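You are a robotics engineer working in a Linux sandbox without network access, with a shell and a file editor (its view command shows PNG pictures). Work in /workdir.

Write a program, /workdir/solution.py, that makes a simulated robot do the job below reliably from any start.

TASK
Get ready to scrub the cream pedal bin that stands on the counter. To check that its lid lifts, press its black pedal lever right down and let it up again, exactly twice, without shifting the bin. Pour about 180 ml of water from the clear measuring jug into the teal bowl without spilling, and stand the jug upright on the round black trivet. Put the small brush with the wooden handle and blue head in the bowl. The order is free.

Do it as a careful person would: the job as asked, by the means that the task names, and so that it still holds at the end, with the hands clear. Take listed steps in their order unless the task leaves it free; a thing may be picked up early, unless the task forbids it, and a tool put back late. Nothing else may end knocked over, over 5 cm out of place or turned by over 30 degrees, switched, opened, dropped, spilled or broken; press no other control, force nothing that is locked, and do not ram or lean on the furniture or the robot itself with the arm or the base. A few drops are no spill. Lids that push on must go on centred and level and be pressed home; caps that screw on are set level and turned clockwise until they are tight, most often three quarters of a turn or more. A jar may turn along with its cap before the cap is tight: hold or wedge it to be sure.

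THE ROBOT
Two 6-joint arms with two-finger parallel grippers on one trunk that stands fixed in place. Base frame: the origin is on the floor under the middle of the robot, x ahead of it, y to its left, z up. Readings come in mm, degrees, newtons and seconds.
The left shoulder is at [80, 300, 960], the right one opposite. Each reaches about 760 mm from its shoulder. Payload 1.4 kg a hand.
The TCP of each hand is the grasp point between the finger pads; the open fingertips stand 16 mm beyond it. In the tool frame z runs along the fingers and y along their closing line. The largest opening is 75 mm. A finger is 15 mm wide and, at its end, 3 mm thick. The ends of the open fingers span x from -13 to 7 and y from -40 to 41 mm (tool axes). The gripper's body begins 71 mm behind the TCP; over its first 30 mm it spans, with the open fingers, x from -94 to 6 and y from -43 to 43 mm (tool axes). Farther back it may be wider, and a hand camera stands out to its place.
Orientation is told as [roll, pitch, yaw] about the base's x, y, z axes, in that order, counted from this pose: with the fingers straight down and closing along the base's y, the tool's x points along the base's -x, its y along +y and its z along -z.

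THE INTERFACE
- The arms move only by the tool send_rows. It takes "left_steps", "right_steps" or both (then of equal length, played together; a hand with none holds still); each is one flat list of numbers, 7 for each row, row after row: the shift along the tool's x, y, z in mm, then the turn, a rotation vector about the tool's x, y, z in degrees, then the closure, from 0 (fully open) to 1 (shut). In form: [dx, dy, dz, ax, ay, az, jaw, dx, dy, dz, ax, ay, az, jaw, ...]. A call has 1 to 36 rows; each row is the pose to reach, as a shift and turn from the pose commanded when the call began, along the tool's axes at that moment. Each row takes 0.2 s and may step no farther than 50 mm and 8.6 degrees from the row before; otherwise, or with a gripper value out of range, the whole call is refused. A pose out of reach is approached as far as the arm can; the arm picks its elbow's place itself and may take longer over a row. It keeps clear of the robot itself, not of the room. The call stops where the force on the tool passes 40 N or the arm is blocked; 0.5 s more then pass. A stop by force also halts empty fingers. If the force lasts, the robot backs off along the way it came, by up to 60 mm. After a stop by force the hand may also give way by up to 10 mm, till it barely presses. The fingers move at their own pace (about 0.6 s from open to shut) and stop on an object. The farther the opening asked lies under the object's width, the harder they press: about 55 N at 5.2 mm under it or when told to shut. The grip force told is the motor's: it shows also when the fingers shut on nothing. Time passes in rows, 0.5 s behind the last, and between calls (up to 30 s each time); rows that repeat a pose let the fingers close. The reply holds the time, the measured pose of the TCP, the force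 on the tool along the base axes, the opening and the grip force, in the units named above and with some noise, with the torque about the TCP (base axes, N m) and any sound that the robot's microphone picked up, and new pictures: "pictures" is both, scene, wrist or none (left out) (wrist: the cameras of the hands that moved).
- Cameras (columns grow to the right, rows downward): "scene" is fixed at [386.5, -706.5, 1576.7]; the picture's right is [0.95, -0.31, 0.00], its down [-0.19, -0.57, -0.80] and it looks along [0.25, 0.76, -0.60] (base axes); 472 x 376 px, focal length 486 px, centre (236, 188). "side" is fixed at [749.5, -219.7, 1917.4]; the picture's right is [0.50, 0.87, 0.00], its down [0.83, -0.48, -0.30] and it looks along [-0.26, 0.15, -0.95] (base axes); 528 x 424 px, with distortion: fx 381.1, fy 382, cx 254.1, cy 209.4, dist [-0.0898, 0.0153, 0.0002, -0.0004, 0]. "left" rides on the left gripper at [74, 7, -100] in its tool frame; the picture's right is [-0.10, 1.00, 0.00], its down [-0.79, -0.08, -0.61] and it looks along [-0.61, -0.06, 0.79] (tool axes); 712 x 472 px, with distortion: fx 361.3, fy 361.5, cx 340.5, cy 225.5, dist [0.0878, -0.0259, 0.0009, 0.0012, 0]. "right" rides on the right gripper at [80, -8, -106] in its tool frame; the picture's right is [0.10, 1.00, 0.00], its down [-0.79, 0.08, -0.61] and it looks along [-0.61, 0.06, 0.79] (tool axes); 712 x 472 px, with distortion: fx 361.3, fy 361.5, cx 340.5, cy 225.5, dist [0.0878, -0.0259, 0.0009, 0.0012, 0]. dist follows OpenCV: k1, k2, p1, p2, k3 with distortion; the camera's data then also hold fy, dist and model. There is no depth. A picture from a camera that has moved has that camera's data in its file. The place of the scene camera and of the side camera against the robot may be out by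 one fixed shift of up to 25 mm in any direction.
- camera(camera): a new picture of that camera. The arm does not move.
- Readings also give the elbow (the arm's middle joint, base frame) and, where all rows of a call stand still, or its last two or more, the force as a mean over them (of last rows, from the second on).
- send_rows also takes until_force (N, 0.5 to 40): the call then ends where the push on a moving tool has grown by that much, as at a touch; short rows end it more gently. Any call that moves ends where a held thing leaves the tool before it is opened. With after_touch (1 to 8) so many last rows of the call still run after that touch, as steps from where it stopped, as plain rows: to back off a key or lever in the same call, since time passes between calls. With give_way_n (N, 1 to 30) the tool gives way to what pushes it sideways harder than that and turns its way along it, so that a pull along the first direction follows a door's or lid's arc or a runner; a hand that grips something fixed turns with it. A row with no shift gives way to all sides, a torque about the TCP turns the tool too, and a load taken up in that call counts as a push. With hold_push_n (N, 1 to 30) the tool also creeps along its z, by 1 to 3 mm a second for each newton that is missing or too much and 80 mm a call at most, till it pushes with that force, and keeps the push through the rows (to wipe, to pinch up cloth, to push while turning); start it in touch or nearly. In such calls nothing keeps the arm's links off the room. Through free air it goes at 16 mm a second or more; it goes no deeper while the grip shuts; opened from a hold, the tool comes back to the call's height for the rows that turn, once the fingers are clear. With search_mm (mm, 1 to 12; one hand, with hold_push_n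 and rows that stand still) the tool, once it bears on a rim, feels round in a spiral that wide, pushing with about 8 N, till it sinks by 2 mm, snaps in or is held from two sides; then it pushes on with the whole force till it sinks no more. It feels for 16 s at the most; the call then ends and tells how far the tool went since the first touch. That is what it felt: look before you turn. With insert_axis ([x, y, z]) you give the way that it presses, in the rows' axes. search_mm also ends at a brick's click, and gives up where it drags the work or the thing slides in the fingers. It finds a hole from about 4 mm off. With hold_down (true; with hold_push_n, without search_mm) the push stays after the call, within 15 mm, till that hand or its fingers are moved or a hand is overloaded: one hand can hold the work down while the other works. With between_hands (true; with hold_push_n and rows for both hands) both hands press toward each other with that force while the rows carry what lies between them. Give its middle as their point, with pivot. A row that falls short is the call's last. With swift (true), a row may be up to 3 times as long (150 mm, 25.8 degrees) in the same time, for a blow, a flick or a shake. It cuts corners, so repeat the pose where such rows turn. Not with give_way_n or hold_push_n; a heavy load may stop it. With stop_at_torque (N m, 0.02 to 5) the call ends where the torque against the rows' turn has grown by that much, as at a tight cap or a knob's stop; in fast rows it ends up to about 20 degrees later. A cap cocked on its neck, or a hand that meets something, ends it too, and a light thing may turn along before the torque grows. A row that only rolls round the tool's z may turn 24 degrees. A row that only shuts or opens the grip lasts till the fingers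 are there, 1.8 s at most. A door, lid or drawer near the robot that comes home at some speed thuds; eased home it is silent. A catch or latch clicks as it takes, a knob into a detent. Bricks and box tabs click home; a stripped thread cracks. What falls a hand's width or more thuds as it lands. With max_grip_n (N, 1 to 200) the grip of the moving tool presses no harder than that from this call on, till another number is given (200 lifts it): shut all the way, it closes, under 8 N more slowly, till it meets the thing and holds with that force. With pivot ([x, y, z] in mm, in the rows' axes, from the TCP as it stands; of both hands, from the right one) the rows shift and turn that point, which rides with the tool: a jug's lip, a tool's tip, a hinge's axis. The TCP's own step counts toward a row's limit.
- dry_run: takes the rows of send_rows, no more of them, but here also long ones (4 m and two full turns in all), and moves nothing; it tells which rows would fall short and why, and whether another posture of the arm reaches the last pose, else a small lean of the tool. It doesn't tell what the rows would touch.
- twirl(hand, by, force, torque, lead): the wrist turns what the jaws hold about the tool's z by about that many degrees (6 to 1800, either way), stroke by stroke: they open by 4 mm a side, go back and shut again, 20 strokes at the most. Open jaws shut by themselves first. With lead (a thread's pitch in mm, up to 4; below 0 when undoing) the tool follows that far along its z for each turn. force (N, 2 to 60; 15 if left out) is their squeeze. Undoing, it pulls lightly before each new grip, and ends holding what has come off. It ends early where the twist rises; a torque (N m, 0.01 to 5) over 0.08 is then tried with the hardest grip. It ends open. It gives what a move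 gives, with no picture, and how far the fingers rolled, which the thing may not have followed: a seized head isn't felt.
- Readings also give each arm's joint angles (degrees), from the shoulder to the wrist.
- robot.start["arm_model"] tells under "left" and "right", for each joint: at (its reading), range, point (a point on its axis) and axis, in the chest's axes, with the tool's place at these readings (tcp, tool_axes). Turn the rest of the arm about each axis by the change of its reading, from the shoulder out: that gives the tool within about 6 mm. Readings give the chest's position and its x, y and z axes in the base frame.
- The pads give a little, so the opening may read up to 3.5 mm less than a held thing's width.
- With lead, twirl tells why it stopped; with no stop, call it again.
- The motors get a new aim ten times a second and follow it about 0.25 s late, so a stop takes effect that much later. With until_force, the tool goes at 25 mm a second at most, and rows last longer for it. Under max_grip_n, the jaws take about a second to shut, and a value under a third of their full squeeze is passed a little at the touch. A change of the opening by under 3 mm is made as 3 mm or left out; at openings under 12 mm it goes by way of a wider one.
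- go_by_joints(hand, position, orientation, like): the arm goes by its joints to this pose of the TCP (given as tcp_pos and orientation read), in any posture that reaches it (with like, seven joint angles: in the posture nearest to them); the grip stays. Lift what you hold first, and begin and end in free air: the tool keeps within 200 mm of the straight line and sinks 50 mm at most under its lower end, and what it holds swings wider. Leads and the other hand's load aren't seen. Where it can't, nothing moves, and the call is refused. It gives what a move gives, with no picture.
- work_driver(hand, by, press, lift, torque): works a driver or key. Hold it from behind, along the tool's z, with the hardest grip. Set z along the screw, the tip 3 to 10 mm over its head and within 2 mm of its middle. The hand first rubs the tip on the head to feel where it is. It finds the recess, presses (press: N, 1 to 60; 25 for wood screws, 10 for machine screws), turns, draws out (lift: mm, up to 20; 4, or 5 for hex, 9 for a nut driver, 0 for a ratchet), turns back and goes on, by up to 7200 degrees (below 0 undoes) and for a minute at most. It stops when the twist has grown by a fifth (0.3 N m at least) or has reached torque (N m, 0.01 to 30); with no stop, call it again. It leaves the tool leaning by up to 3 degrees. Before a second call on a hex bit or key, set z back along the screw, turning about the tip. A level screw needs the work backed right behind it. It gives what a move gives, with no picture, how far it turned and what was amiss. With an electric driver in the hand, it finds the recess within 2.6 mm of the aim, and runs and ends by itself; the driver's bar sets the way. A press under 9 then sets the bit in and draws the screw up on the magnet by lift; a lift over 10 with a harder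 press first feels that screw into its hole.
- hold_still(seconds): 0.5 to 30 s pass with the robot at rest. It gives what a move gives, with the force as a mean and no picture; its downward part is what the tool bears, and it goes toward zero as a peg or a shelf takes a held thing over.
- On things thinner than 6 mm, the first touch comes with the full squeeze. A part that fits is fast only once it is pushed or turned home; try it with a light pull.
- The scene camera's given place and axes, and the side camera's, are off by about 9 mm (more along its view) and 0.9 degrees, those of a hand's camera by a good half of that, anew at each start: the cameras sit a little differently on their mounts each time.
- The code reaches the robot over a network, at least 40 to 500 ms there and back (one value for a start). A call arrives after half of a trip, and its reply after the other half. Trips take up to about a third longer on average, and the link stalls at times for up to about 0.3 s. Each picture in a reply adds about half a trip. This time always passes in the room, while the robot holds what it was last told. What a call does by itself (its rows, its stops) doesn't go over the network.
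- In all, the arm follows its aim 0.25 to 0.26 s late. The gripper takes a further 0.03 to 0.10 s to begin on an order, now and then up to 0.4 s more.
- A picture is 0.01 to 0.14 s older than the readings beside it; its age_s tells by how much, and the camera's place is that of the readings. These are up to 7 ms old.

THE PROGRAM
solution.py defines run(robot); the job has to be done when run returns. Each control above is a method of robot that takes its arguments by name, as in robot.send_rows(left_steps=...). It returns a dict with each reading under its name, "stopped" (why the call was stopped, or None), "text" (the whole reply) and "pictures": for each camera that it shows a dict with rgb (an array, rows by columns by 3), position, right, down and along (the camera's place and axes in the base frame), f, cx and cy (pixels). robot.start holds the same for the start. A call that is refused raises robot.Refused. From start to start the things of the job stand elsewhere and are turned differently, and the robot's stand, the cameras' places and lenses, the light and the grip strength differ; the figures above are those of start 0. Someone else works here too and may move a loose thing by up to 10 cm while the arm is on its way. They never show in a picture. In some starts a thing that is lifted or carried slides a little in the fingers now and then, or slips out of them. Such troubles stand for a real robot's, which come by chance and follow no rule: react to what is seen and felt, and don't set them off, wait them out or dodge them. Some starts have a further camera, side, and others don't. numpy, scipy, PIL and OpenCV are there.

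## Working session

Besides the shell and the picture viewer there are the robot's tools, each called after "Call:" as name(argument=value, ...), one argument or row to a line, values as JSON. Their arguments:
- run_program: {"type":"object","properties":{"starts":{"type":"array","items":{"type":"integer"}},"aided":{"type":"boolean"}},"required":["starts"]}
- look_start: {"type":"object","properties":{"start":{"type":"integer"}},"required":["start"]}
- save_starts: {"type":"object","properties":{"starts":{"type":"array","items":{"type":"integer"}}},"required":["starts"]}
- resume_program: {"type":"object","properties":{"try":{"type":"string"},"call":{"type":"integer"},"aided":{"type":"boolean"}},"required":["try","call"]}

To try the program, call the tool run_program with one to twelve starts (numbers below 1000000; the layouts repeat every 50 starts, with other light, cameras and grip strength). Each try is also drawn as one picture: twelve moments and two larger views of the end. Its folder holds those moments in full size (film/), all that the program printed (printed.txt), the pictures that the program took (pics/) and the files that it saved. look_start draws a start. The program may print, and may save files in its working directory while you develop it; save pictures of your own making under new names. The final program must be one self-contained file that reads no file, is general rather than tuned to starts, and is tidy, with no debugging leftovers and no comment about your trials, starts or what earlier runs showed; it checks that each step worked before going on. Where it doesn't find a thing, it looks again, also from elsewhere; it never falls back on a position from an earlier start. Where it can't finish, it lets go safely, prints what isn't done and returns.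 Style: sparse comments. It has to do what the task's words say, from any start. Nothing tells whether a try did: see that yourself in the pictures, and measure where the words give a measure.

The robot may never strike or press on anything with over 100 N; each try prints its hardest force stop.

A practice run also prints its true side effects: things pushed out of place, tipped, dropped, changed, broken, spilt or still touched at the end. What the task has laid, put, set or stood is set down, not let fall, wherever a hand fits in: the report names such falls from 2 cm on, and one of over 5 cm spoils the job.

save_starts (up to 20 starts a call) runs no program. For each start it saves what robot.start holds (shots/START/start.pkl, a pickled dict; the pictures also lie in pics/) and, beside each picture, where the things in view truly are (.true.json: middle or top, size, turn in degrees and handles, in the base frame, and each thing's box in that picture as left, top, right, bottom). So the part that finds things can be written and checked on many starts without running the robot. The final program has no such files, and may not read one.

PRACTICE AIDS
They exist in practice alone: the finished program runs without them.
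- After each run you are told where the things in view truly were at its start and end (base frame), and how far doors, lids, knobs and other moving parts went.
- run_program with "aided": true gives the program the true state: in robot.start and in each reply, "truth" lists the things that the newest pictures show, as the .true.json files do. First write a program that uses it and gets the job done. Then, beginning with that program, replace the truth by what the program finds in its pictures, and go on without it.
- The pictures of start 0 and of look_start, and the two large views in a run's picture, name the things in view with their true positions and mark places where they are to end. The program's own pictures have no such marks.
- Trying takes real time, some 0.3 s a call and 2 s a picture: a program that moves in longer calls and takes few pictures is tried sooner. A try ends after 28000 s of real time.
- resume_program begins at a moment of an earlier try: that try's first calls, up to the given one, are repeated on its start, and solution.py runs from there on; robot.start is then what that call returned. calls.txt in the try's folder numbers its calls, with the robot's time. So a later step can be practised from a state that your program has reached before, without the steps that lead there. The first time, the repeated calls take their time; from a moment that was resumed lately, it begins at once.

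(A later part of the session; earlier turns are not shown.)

```bash
cd /workdir; cat dev/parts/4_scene.py dev/parts/5_job.py
```

```text
# --------------------------------------------------- looking and moving about

# Place, yaw, lean and roll of the left hand, short of the counter; the right hand mirrors them.
SURVEY = (((290, 300, 1100), 0, 25, 0), ((280, 330, 1050), -20, 36, 15), ((280, 190, 1140), -8, 33, -15),
          ((290, 90, 1080), 18, 36, 0), ((280, 0, 1080), -15, 31, -20))
PARKED = vec(35, -20, 80, 85, 0, 0)
WORKTOP = grid(np.arange(300, 860, 9), np.arange(-520, 560, 9))


def outside(centres, solids):
    """How far points lie from the nearest of the upright cylinders (x, y, radius, top)."""
    if not len(solids):
        return np.full(centres.shape[:-1], 1e3)
    x, y, z = np.moveaxis(centres[..., None].astype(np.float32), -2, 0)
    at_x, at_y, radius, top = np.array(solids, np.float32).T
    beside, above = np.hypot(x - at_x, y - at_y) - radius, z - top
    return np.where((beside > 0) & (above > 0), np.hypot(beside, above), np.maximum(beside, above)).min(-1)


def gaps(mine, theirs):
    """How far each of the balls mine lies from the nearest of theirs."""
    between_centres = cdist(mine.reshape(-1, 4)[:, :3], theirs[:, :3]) - theirs[:, 3]
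    return between_centres.min(1).reshape(mine.shape[:-1]) - mine[..., 3]


class Scene:
    """The arms, and what is known of the things around them."""

    def __init__(self, robot):
        self.robot = robot
        self.arms = [Arm(robot, hand) for hand in BASES]
        self.things = self.bin, self.bowl, self.trivet, self.brush, self.jug = Bin(), Bowl(), Trivet(), Brush(), Jug()
        self.known = []
        self.random = np.random.default_rng(0)

    def other(self, arm):
        return self.arms[arm is self.arms[0]]

    def solids(self, skip=()):
        """Cylinders that cover the things, with a wide berth for those that have moved."""
        skip = [*skip] + [arm.held for arm in self.arms]
        return [(*top[:2], radius + 80 * thing.lost, top[2])
                for thing in self.things if thing.T is not None and thing not in skip
                for x, y, radius, height in thing.solids for top in [carry(thing.T, (x, y, height))]]

    def bulk(self, arm):
        """Balls that cover an arm as it stands, with what it holds."""
        cover = arm.balls(arm.q)
        if arm.held is self.jug:
            cover = np.r_[cover[cover[:, 3] > 1], carry_balls(arm.T @ arm.hold, balls(grid(0, 0, (30, 72, 115)), 66))]
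        return cover

    def room(self, cover, skip=(), floor=COUNTER):
        """The least gap between each set of balls and the counter or the things on it."""
        return (np.minimum(outside(cover[..., :3], self.solids(skip)), cover[..., 2] - floor) - cover[..., 3]).min(-1)

    def clearance(self, arm, q, floor=COUNTER):
        cover = arm.balls(q)
        return np.minimum(self.room(cover, floor=floor), gaps(cover, self.bulk(self.other(arm))).min(-1) - 10)

    def route(self, arm, goal):
        """A clear way to the joint angles goal, or None; a held thing goes along straight lines."""
        def way_by(stops, pace):
            if arm.held:
                return arm.solve(through(list(forward(arm.base, np.array(stops))), 12 * pace, 3 * pace))
            return np.concatenate([np.linspace(a, b, int(abs((b - a) * vec(1.4, 1.4, 1.2, 1, 1, 1)).max() / 6 / pace) + 2)[1:]
                                   for a, b in zip(stops, stops[1:])])

        ends = np.array([arm.aim, goal])
        end_places, end_room = forward(arm.base, ends)[:, :3, 3], self.clearance(arm, ends)

        def clear(way):
            from_ends = cdist(forward(arm.base, way)[:, :3, 3], end_places)
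            wanted = np.minimum((end_room - 4 + 0.1 * from_ends).min(1), 18 if arm.held else 25)
            return joint_room(way).min() > min(0, joint_room(ends).min()) - 2 and (self.clearance(arm, way) > wanted).all()

        def joins(a, b):
            return clear(way_by([a, b], 3)) and clear(way_by([a, b], 0.7))

        # Branches grow from both ends, mostly upward and back, until two of them join.
        trees = [[[end]] for end in ends]
        for trial in range(600):
            tree, others = trees[trial % 2], trees[1 - trial % 2]
            if trial:
                branch = tree[self.random.integers(len(tree))]
                onward = [branch[-1], *way_by([branch[-1], others[0][0]], 1)]
                near = forward(arm.base, onward[int(self.random.random() ** 2 * len(onward))])
                via = arm.solve(pose(self.random.normal((-15, 0, 25), 35) * self.random.uniform(0.3, 1.6)) @ near)
                via = via if arm.held else via.clip(LOWEST, HIGHEST)
                if joint_room(via) < 0 or not joins(branch[-1], via):
                    continue
                tree.append(branch + [via])
            for other in (others[0], min(others, key=lambda other: norm(other[-1] - tree[-1][-1]))):
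                if joins(tree[-1][-1], other[-1]):
                    note("route", arm.hand, trial, end_room, len(tree[-1] + other))
                    return way_by((tree[-1] + other[::-1])[::-1 if trial % 2 else 1], 1)
        return None

    def travel(self, arm, goal):
        self.make_way(arm, goal)
        way = self.route(arm, goal)
        if way is None and self.park(self.other(arm)):
            way = self.route(arm, goal)
        if way is None:
            raise Trouble(f"the {arm.hand} arm finds no clear way")
        arm.play(way)

    def park(self, arm):
        way = None if arm.held else self.route(arm, PARKED * vec(arm.side, 1, 1, 1, 1, 1))
        if way is not None:
            arm.play(way)
        return way is not None

    def make_way(self, arm, way):
        if gaps(arm.balls(way), self.bulk(self.other(arm))).min() < 35:
            self.park(self.other(arm))

    def look(self, arm, anchored=True):
        """A new view from where the arm stands, anchored to the earlier ones if wanted."""
        view = arm.picture()
        arm.adopt(view)
        other = self.other(arm)
        for *centre, radius in other.balls(other.q):
            if radius > 6 and carry(inv(view.T), centre)[2] > radius:
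                view.hide(centre + radius * unit(grid(*[(-1, 0, 1)] * 3)))
        if anchored and relocate(view, self.known):
            self.known.append(view)
        return view

    def look_at(self, thing, T, earlier=(), keep_off=None):
        """Take a free hand to a good new view of a thing that is thought to have the pose T."""
        marks, (distance, elevation) = carry(T, thing.marks), thing.vantage
        yaw, down, far, raised = grid(np.arange(-90, 91, 10), np.arange(14, 50, 7), (0.9, 1.1, 1.35, 1.7, 2.1), (-6, 6, 17)).T
        eyes = marks.mean(0) - distance * far[:, None] * vec(cos(down) * cos(yaw), cos(down) * sin(yaw), -sin(down))
        merit = -0.6 * abs(np.log(far)) - abs(down - elevation) / 70
        for view in earlier:
            merit -= 0.7 * np.exp(-(norm(eyes - view.eye, axis=1) / 110) ** 2)
        options = []
        for arm in (arm for arm in self.arms if not arm.held):
            poses = tool(0 * eyes, yaw, 52.4 - down + raised)
            poses[:, :3, 3] = eyes - (poses @ arm.mount)[:, :3, 3]
            q = arm.solve(poses)
            able = np.flatnonzero(joint_room(q) > 2)
            able = able[self.clearance(arm, q[able], COUNTER + 35) > 32]
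            if keep_off is not None and len(able):
                able = able[gaps(arm.balls(q[able], OPEN), keep_off).min(1) > 36]
            if not len(able):
                continue
            sights = marks + np.linspace(0.03, 0.8, 10)[:, None, None, None] * (eyes[able, None] - marks)
            clear = np.minimum(outside(sights, self.solids([thing])), gaps(balls(sights, 0), self.bulk(self.other(arm)))) > 0
            shown = clear.all(0) * sample(arm.blank.free, arm.blank.project(marks, poses[able] @ arm.mount))
            total = merit[able] + 1.5 * shown.mean(1) - abs(q[able] - arm.aim).max(1) / 500
            options.append((total.max(), arm, q[able[total.argmax()]], shown[total.argmax()].mean(), able[total.argmax()]))
        if not options:
            raise Trouble(f"no hand can look at the {thing.name}")
        _, arm, goal, shown, k = max(options, key=lambda option: option[0])
        note("look_at", thing.name, arm.hand, shown, yaw[k], down[k], far[k], raised[k])
        if abs(goal - arm.aim).max() > 2:
            arm.opening = OPEN
            self.travel(arm, goal)
        return self.look(arm)

    def survey(self):
        """Raise the hands, calibrate them on views of the counter and find the things roughly."""
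        rounds = {arm: [tool(place * vec(1, arm.side, 1), yaw * arm.side, lean, roll * arm.side)
                        for place, yaw, lean, roll in SURVEY] for arm in self.arms}
        for arm, poses in rounds.items():
            arm.move(pose((-10, 0, max(0, COUNTER + 55 - arm.T[2, 3]))) @ arm.T, poses[0])
        self.known = []
        for arm, poses in rounds.items():
            views = []
            for T in poses:
                arm.move(T)
                views.append(arm.picture())
            arm.move(poses[0])
            arm.mount, arm.blank = fit_mount(arm.hand, views, arm.given_mount), views[0]
            for view in views:
                arm.adopt(view)
            self.known += views
        calibrate(self.arms, self.known)
        doubtful = []
        for thing in self.things:
            T, score = thing.search(self.known, WORKTOP)
            note("survey", thing.name, T, score)
            thing.T = T if score > 0.7 * thing.enough else None
            if score < thing.enough:
                doubtful.append(thing)
        for thing in doubtful:
            with suppress(Trouble):
                self.find(thing)

    def find(self, thing):
        """Look where a thing is now: first where it was, then ever more widely and from elsewhere."""
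        views, around = [], standing(600, 0) if thing.T is None else thing.T
        for attempt in range(5):
            aside = pose(self.random.normal(0, 45 * max(0, attempt - 1), 3) * vec(0.5, 1, 0))
            for _ in range(2):
                views.append(self.look_at(thing, aside @ around, views))
            near = norm(WORKTOP - around[:2, 3], axis=1) < (150 if attempt < 2 and thing.T is not None else 2000)
            T, score = thing.search(views[-4:], WORKTOP[near])
            note("find", thing.name, T, score, thing.evidence(views[-4:], T, 0.7))
            thing.lost = score < thing.enough
            if not thing.lost:
                moved = norm((T - around)[:3, 3]) > 15
                thing.T, thing.views, around = T, views[-4:], T
                if not moved or attempt == 4:
                    return
        raise Trouble(f"the {thing.name} is not to be seen")

    def confirm(self, thing, view):
        """Check in a new view that a thing has stayed put; gives its pose by that view."""
        T, score = thing.refine([view], thing.T)
        note("confirm", thing.name, T, score, thing.shift(T, thing.T), thing.evidence([view], T, 0.7))
        if score < thing.enough:
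            T, score = thing.search([view], WORKTOP[norm(WORKTOP - thing.place[:2], axis=1) < 130])
            note("confirm", thing.name, T, score, thing.shift(T, thing.T), "WIDE")
        if score > 0.5 * thing.enough and thing.shift(T, thing.T) < 18:
            return T
        thing.lost = True
        raise Trouble(f"the {thing.name} is no longer where it was")


# ----------------------------------------------------------------- the job

PEDAL_TRAVEL = 26.0


class Job(Scene):
    def __init__(self, robot):
        super().__init__(robot)
        self.presses, self.poured = 0, 0.0

    def ease(self, arm, poses, skip=(), opening=None, floor=COUNTER):
        """How comfortably the hand passes through each row of poses; below zero it cannot."""
        q = arm.solve(poses)
        return np.minimum(2 * joint_room(q), self.room(arm.balls(q, opening), skip, floor)).min(-1)

    def holder(self, thing):
        return next((arm for arm in self.arms if arm.held is thing), None)

    def approach(self, arm, thing, stations):
        """Go through poses given in a thing's frame, checking at each that it is still there."""
        self.make_way(arm, arm.solve(thing.T @ stations))
        self.travel(arm, arm.solve(thing.T @ stations[0]))
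        for station in stations:
            arm.move(thing.T @ station, mm=12)
            arm.settle()
            arm.way_out.insert(0, arm.goal)
            view = self.look(arm)
            seen = self.confirm(thing, view)
            thing.views = thing.views[-1:] + [view] if thing.shift(seen, thing.T) < 6 else [view]
            thing.T = thing.refine(thing.views, seen)[0]
            note("approach", thing.name, thing.T)

    def take(self, arm, thing, stations, opening):
        """Grip a thing at the last of the stations."""
        arm.opening = OPEN
        self.approach(arm, thing, stations[:-1])
        arm.grip(opening)
        arm.move(pose(6 * Z) @ thing.T @ stations[-1], mm=6)
        arm.settle()
        arm.move(thing.T @ stations[-1], mm=1.5)
        arm.grip(0)
        note("gripped", thing.name, arm.width, inv(thing.T) @ arm.T)
        if not thing.widths[0] < arm.width < thing.widths[1]:
            arm.grip(opening)
            raise Trouble(f"the fingers missed the {thing.name}")
        arm.hold = arm.first_hold = slide(inv(arm.T) @ thing.T @ stations[-1]) @ inv(stations[-1]) @ thing.seat(stations[-1])
        arm.held, arm.rest = thing, (arm.goal @ arm.hold)[2, 3]
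        arm.way_out, arm.release = [], (opening, inv(stations[-1]) @ stations[-2::-1])

    def check_hold(self, arm):
        """See how the held thing lies in the fingers; tell whether it has slid."""
        hold = arm.held.in_hand(self.look(arm, False), arm.T, arm.first_hold, arm.hold)
        if hold is not None:
            note("SLID")
            arm.hold = hold
        return hold is not None

    def bring(self, arm, T):
        """Carry the held thing to the pose T."""
        arm.settle(4, 2)
        self.travel(arm, arm.solve(T @ inv(arm.hold)))
        if self.check_hold(arm):
            arm.move(T @ inv(arm.hold), mm=8)
        arm.settle()

    def put(self, arm, T):
        """Lower the held thing to the pose T and let go of it."""
        hand, (opening, way_out) = T @ inv(arm.hold), arm.release
        arm.rest, way_out = T[2, 3], pose((hand - arm.goal)[:3, 3]) @ arm.goal @ way_out
        arm.move(pose(15 * Z) @ hand, mm=5, degrees=2)
        arm.settle()
        arm.move(pose(-2 * Z) @ hand, mm=1.2)
        note("put", arm.held.name, T, arm.T @ arm.hold); self.look(arm, False)
        arm.held.T, arm.held, arm.way_out = T, None, list(way_out)
        arm.grip(arm.width + 8)
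        arm.grip(opening)
        arm.back_out()

    def try_pedal(self):
        self.find(self.bin)
        touch = tool(Bin.PEDAL, 0, 55) @ pose(-FINGERTIP)
        stations = pose([(-55, 0, 55), (-3, 0, 18)]) @ touch
        arm = max(self.arms, key=lambda arm: joint_room(arm.solve(self.bin.T @ touch)))
        arm.opening = 0
        self.approach(arm, self.bin, stations)
        while self.presses < 2:
            self.press(arm, self.bin.T @ touch)
        arm.back_out()

    def press(self, arm, touch):
        """Bear the pedal right down, harder if need be, then ease it up."""
        now = np.zeros(2)

        def bear(*stages):
            """Go through stages of (depth, newtons, rows) in one call; tell the depth reached."""
            nonlocal now
            rows = []
            for *stage, count in stages:
                rows, now = rows + list(np.linspace(now, stage, count + 1)[1:]), stage
            depths, newtons = np.transpose(rows)
            arm.play(arm.solve(pose(vec(0, 0, -depths)) @ touch), newtons)
            note("bear", now, carry(arm.T, FINGERTIP) - carry(touch, FINGERTIP), pedal(arm))
            return (carry(touch, FINGERTIP) - carry(arm.T, FINGERTIP))[2]

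        arm.move(pose(8 * Z) @ touch, mm=6)
        arm.settle()
        top = depth = bear((0, 0, 3), (1, 4, 4))
        if abs(top) > 9:
            raise Trouble("the pedal is not where it was seen")
        bottom = top + PEDAL_TRAVEL
        self.presses += 1
        for newtons in (21, 25, 29):
            depth = bear((depth + 3, 13, 5), (bottom + 6, newtons, 15), (bottom + 6, newtons, 4), (bottom, 4, 8))
            if depth > bottom - 1:
                break
        bear((bottom - 2, 0, 3), (top, 0, 24), (top - 12, 0, 4))
        if depth < bottom - 6:
            self.presses -= 1
            raise Trouble("the pedal did not go down")

    def pouring(self, spot, tilts):
        """The poses of the jug as it tips toward a spot, which is a pose taken from the bowl's place."""
        back = np.interp(tilts, (0, 45, 60, 90), (95, 25, 14, 10))
        height = np.interp(tilts, (0, 30, 45, 60, 70, 80, 95), (185, 155, 129, 106, 94, 87, 85))
        return pose(self.bowl.place) @ spot[..., None, :, :] @ pose(vec(-back, 0, height), vec(0, tilts, 0)) @ pose(-Jug.LIP)

    def pouring_spot(self, arm, hold):
        """The best spot to pour toward and its ease; it lies short of the middle of a far bowl."""
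        yaw, short = grid(np.arange(-180, 180, 10), (0, 12, 22, 30)).T
        spots = pose(short[:, None] * unit((arm.base - self.bowl.place) * vec(1, 1, 0)), vec(0, 0, yaw))
        poses = self.pouring(spots, np.arange(0, 91, 15))
        ease = np.minimum(self.ease(arm, poses @ inv(hold), [self.jug, self.bowl], 10, 0),
                          self.room(carry_balls(poses, Jug.skin), [self.jug, self.bowl, self.trivet, self.brush], 0).min(-1))
        best = (np.minimum(ease, 10 + 0.2 * ease) - 0.4 * short).argmax()
        return spots[best], ease[best]

    def take_jug(self):
        jug = self.jug
        self.find(jug)
        if jug.ml is None:
            jug.ml = jug.water({*self.known, *jug.views})
        if jug.ml is None:
            raise Trouble("the water in the jug is not to be seen")
        options = []
        for arm in self.arms:
            for side in (1, -1):
                stations = tool(vec(-96, -side * vec(119, 64, 9), (121, 86, 81)), 90 * side, 68)
                ease = min(self.ease(arm, jug.T @ stations, [jug], 40) + 10, self.pouring_spot(arm, inv(stations[-1]))[1])
                options.append((ease, arm, stations))
        note("take_jug", [o[0] for o in options])
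        ease, arm, stations = max(options, key=lambda option: option[0])
        if ease < 0:
            raise Trouble("the jug's handle is out of reach")
        self.take(arm, jug, stations, 40)
        toward_robot = unit((arm.base - jug.place) * vec(1, 1, 0))
        arm.move(*pose([*grid(0, 0, np.linspace(1, 10, 9)), 40 * Z + 15 * toward_robot]) @ arm.goal, mm=5)
        self.check_hold(arm)
        return arm

    def pour(self):
        """Tip the jug to the tilt at which it keeps just the rest, while the free hand watches the bowl."""
        jug, bowl = self.jug, self.bowl
        if self.poured > POUR_ML - 10:
            return
        self.find(bowl)
        arm = self.holder(jug) or self.take_jug()
        spot, ease = self.pouring_spot(arm, arm.hold)
        note("pour", spot, ease)
        if ease < 0:
            raise Trouble("the bowl is out of reach")

        def hands(start, end, step):
            return self.pouring(spot, np.linspace(start, end, int(abs(end - start) / step) + 2)) @ inv(arm.hold)

        def tilt_keeping(ml):
            return np.interp(ml, KEPT[::-1], TILTS[::-1])

        def watch_bowl():
            sweep = arm.balls(arm.solve(hands(0, 90, 17))).reshape(-1, 4)
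            return self.confirm(bowl, self.look_at(bowl, bowl.T, keep_off=sweep))

        bowl.T = watch_bowl()
        self.bring(arm, self.pouring(spot, [0])[0])
        watch_bowl()
        ready = tilt_keeping(jug.ml) - 10
        arm.way_out = list(hands(ready, 0, 4))
        arm.move(*hands(0, ready, 3), mm=12)
        if self.check_hold(arm):
            arm.move(*hands(ready, ready, 1), mm=4)
        arm.settle(3, 1)
        watch_bowl()
        tilt, lag = ready, 0.0
        for short in (25, 0, 0, 0):
            missing = POUR_ML - self.poured
            if missing > short + 6:
                start, tilt = tilt, tilt_keeping(jug.ml - missing + short) + lag
                arm.way_out = list(hands(tilt, 0, 2))
                arm.move(*hands(start, tilt, 0.4))
                arm.stay(15)
                lag = tilt - tilt_of(arm.T @ arm.hold)
                portion = max(0, jug.ml - np.interp(tilt - lag, TILTS, KEPT))
                self.poured, jug.ml = self.poured + portion, jug.ml - portion
                note("tilt", "jug", arm.T @ arm.hold, arm.goal @ arm.hold, self.poured, jug.ml); self.look(arm, False); note("tilt", "jug")
        arm.stay(15)
        arm.back_out()
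        if self.poured < POUR_ML - 10:
            raise Trouble(f"only {self.poured:.0f} ml came out")

    def check_water(self):
        """Read the bowl's level, and pour again if it is clearly short."""
        for _ in range(3):
            self.find(self.bowl)
            level = self.bowl.water(self.bowl.views)
            if level is None:
                raise Trouble("no water shows in the bowl")
            if level > POUR_ML - 22:
                break
            self.poured = level
            self.pour()
            self.stand_jug()
        if abs(level - POUR_ML) > 30:
            raise Trouble(f"the bowl holds about {level:.0f} ml")

    def stand_jug(self):
        jug, trivet = self.jug, self.trivet
        arm = self.holder(jug) or self.take_jug()
        if trivet.T is None:
            self.find(trivet)
        x, y, yaw = grid((-10, 0, 10), (-10, 0, 10), np.arange(-180, 180, 10)).T
        goals = standing(x, y, yaw, Trivet.TOP)
        poses = pose([trivet.place * vec(1, 1, 0) + lift * Z for lift in (0, 35)]) @ goals[:, None]
        hands = np.concatenate([poses @ inv(arm.hold), poses[:, :1] @ inv(arm.hold) @ arm.release[1]], 1)
        merit = np.minimum(self.ease(arm, hands, [trivet, self.brush], floor=0), 30) - 0.3 * np.hypot(x, y)
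        merit -= 0.03 * abs(wrap(yaw - heading((arm.T @ arm.hold)[:, 0])))
        if self.brush.T is not None:
            fist = balls(carry(self.brush.T, grid((-200, -135), 0, (50, 100, 150))), 50)
            merit += 0.5 * np.minimum(gaps(carry_balls(poses[:, 0], Jug.skin), fist).min(1), 40)
        goal = goals[merit.argmax()]
        note("stand", goal, merit.max())
        self.bring(arm, poses[merit.argmax(), 1])
        expected = trivet.place
        self.find(trivet)
        if norm(trivet.place - expected) > 18:
            raise Trouble("the trivet is no longer where it was")
        self.check_hold(arm)
        self.put(arm, pose(trivet.place * vec(1, 1, 0)) @ goal)
        jug.floor = Trivet.TOP
        self.find(jug)
        note("left in jug", jug.water(jug.views), jug.ml)
        if norm((jug.place - trivet.place)[:2]) > 35:
            raise Trouble("the jug is not on the trivet's middle")

    def laying(self, yaw):
        """The brush level over the bowl, then with its tip low on the far side and its handle on the rim."""
        over_bowl = standing(*self.bowl.place[:2], np.asarray(yaw)[..., None])
        return over_bowl @ pose([(50, 0, 96), (47, 0, 24)], [(0, 0, 0), (0, 19.3, 0)]) @ pose(-Brush.TIP)

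    def laying_yaw(self, arm, hold):
        """The best heading for the brush in the bowl, and its ease."""
        yaws = np.arange(-180, 180, 10)
        ease = self.ease(arm, self.laying(yaws) @ inv(hold), [self.brush, self.bowl], 40, 0)
        return yaws[ease.argmax()], ease.max()

    def take_brush(self):
        brush = self.brush
        self.find(brush)
        options = []
        for arm in self.arms:
            for along, yaw, lean in grid((-150, -135, -115, -90), (0, 180), np.arange(10, 56, 5)):
                grasp = tool((along, 0, -2), yaw, lean) @ pose(-FINGERTIP)
                stations = pose(grid(0, 0, (35, 15, 0))) @ grasp @ pose(grid(0, 0, (-45, -15, 0)))
                ease = min(self.ease(arm, brush.T @ stations, [brush], 45, 0), self.laying_yaw(arm, inv(grasp))[1])
                options.append((min(ease, 22) - 0.15 * lean - 0.1 * abs(along + 130), ease, arm, stations, (along, yaw, lean)))
        _, ease, arm, stations, dbg = max(options, key=lambda option: option[0])
        note("take_brush", arm.hand, ease, dbg)
        if ease < -4:
            raise Trouble("the brush is out of reach")
        self.take(arm, brush, stations, 45)

        # The head may lie under the bowl's rim, so it swings out as it rises.
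        x, y, swing = grid((-30, -15, 0, 15, 30), (-30, -15, 0, 15, 30), (-14, -7, 0, 7, 14)).T[..., None]
        share, pivot = vec(0.3, 0.7, 1, 1), arm.goal[:3, 3]
        hands = pose(pivot + vec(x * share, y * share, (10, 25, 50, 85)), vec(0, 0, swing * share)) @ pose(-pivot) @ arm.goal
        from_bowl = self.bowl.gaps(carry_balls(hands @ arm.hold, Brush.skin)).min((1, 2))
        merit = np.minimum(np.minimum(self.ease(arm, hands, [self.bowl], floor=0), from_bowl), 14)
        arm.move(*hands[(merit - 0.03 * norm(np.c_[x, y, swing], axis=1)).argmax()], mm=6, degrees=2)
        note("lift", merit.max())
        self.check_hold(arm)
        return arm

    def brush_in_bowl(self):
        brush, views = self.brush, []
        for _ in range(2):
            views.append(self.look_at(brush, brush.T, views))
        turn, out, aside = grid(np.arange(-24, 25, 4), np.arange(32, 66, 4), np.arange(-15, 16, 5)).T
        height = np.interp(out, Bowl.RADII, Bowl.HEIGHTS) + 5
        trials = (standing(*self.bowl.place[:2], heading(brush.T[:, 0]) + turn)
                  @ pose(vec(out, aside, height), vec(0, heading(vec(out + 77, 67 - height)), 0)) @ pose(-Brush.TIP))
        T, score = brush.refine(views, trials[brush.evidence(views, trials, 3.0).mean(1).argmax()], vec(2, 2, 2, 2, 1, 1))
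        note("in bowl", "brush", T, score, brush.evidence(views, T, 0.7), carry(T, Brush.TIP) - self.bowl.place)
        brush.T = T
        return score > brush.enough and norm(brush.place - self.bowl.place - 30 * Z) < 55

    def lay_brush(self):
        brush, bowl = self.brush, self.bowl
        self.find(bowl)
        arm = self.holder(brush) or self.take_brush()
        yaw, ease = self.laying_yaw(arm, arm.hold)
        note("lay", yaw, ease)
        if ease < -4:
            raise Trouble("the bowl is out of reach")
        self.bring(arm, self.laying(yaw)[0])
        bowl.T = self.confirm(bowl, self.look(arm))
        self.put(arm, self.laying(yaw)[1])
        if not self.brush_in_bowl():
            raise Trouble("the brush has not stayed in the bowl")

    def recover(self):
        """After a trouble: forget what has slipped away, and get the hands into free air."""
        for arm in self.arms:
            with suppress(Trouble):
                arm.stay(3)
            if arm.held and arm.width < arm.held.widths[0]:
                thing, (opening, way_out) = arm.held, arm.release
                T = arm.T @ arm.hold
                thing.T, thing.floor, thing.lost = standing(*T[:2, 3], heading(T[:, 0])), COUNTER, True
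                arm.held, arm.opening, arm.aim, arm.way_out = None, opening, arm.q, list(arm.T @ way_out)
            with suppress(Trouble):
                arm.back_out()

    def finish(self):
        for arm in self.arms:
            if arm.held:
                self.bring(arm, pose(30 * Z) @ arm.held.T)
                self.put(arm, arm.held.T)
        for arm in self.arms:
            self.park(arm)

    def attempt(self, step, name):
        for _ in range(6):
            try:
                note("STEP", name)
                step()
                return True
            except (Trouble, self.robot.Refused) as trouble:
                reason = trouble
                note("TROUBLE", trouble)
                self.recover()
        print(f"Not done: {name} ({reason})")
        return False


def run(robot):
    job = Job(robot)
    if job.attempt(job.survey, "any of the job"):
        job.attempt(job.try_pedal, "pressing the pedal twice")
        job.attempt(job.pour, "pouring 180 ml into the bowl")
        job.attempt(job.stand_jug, "standing the jug on the trivet")
        job.attempt(job.check_water, "getting the bowl's level to 180 ml")
        job.attempt(job.lay_brush, "putting the brush in the bowl")
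    job.attempt(job.finish, "clearing the hands")
```

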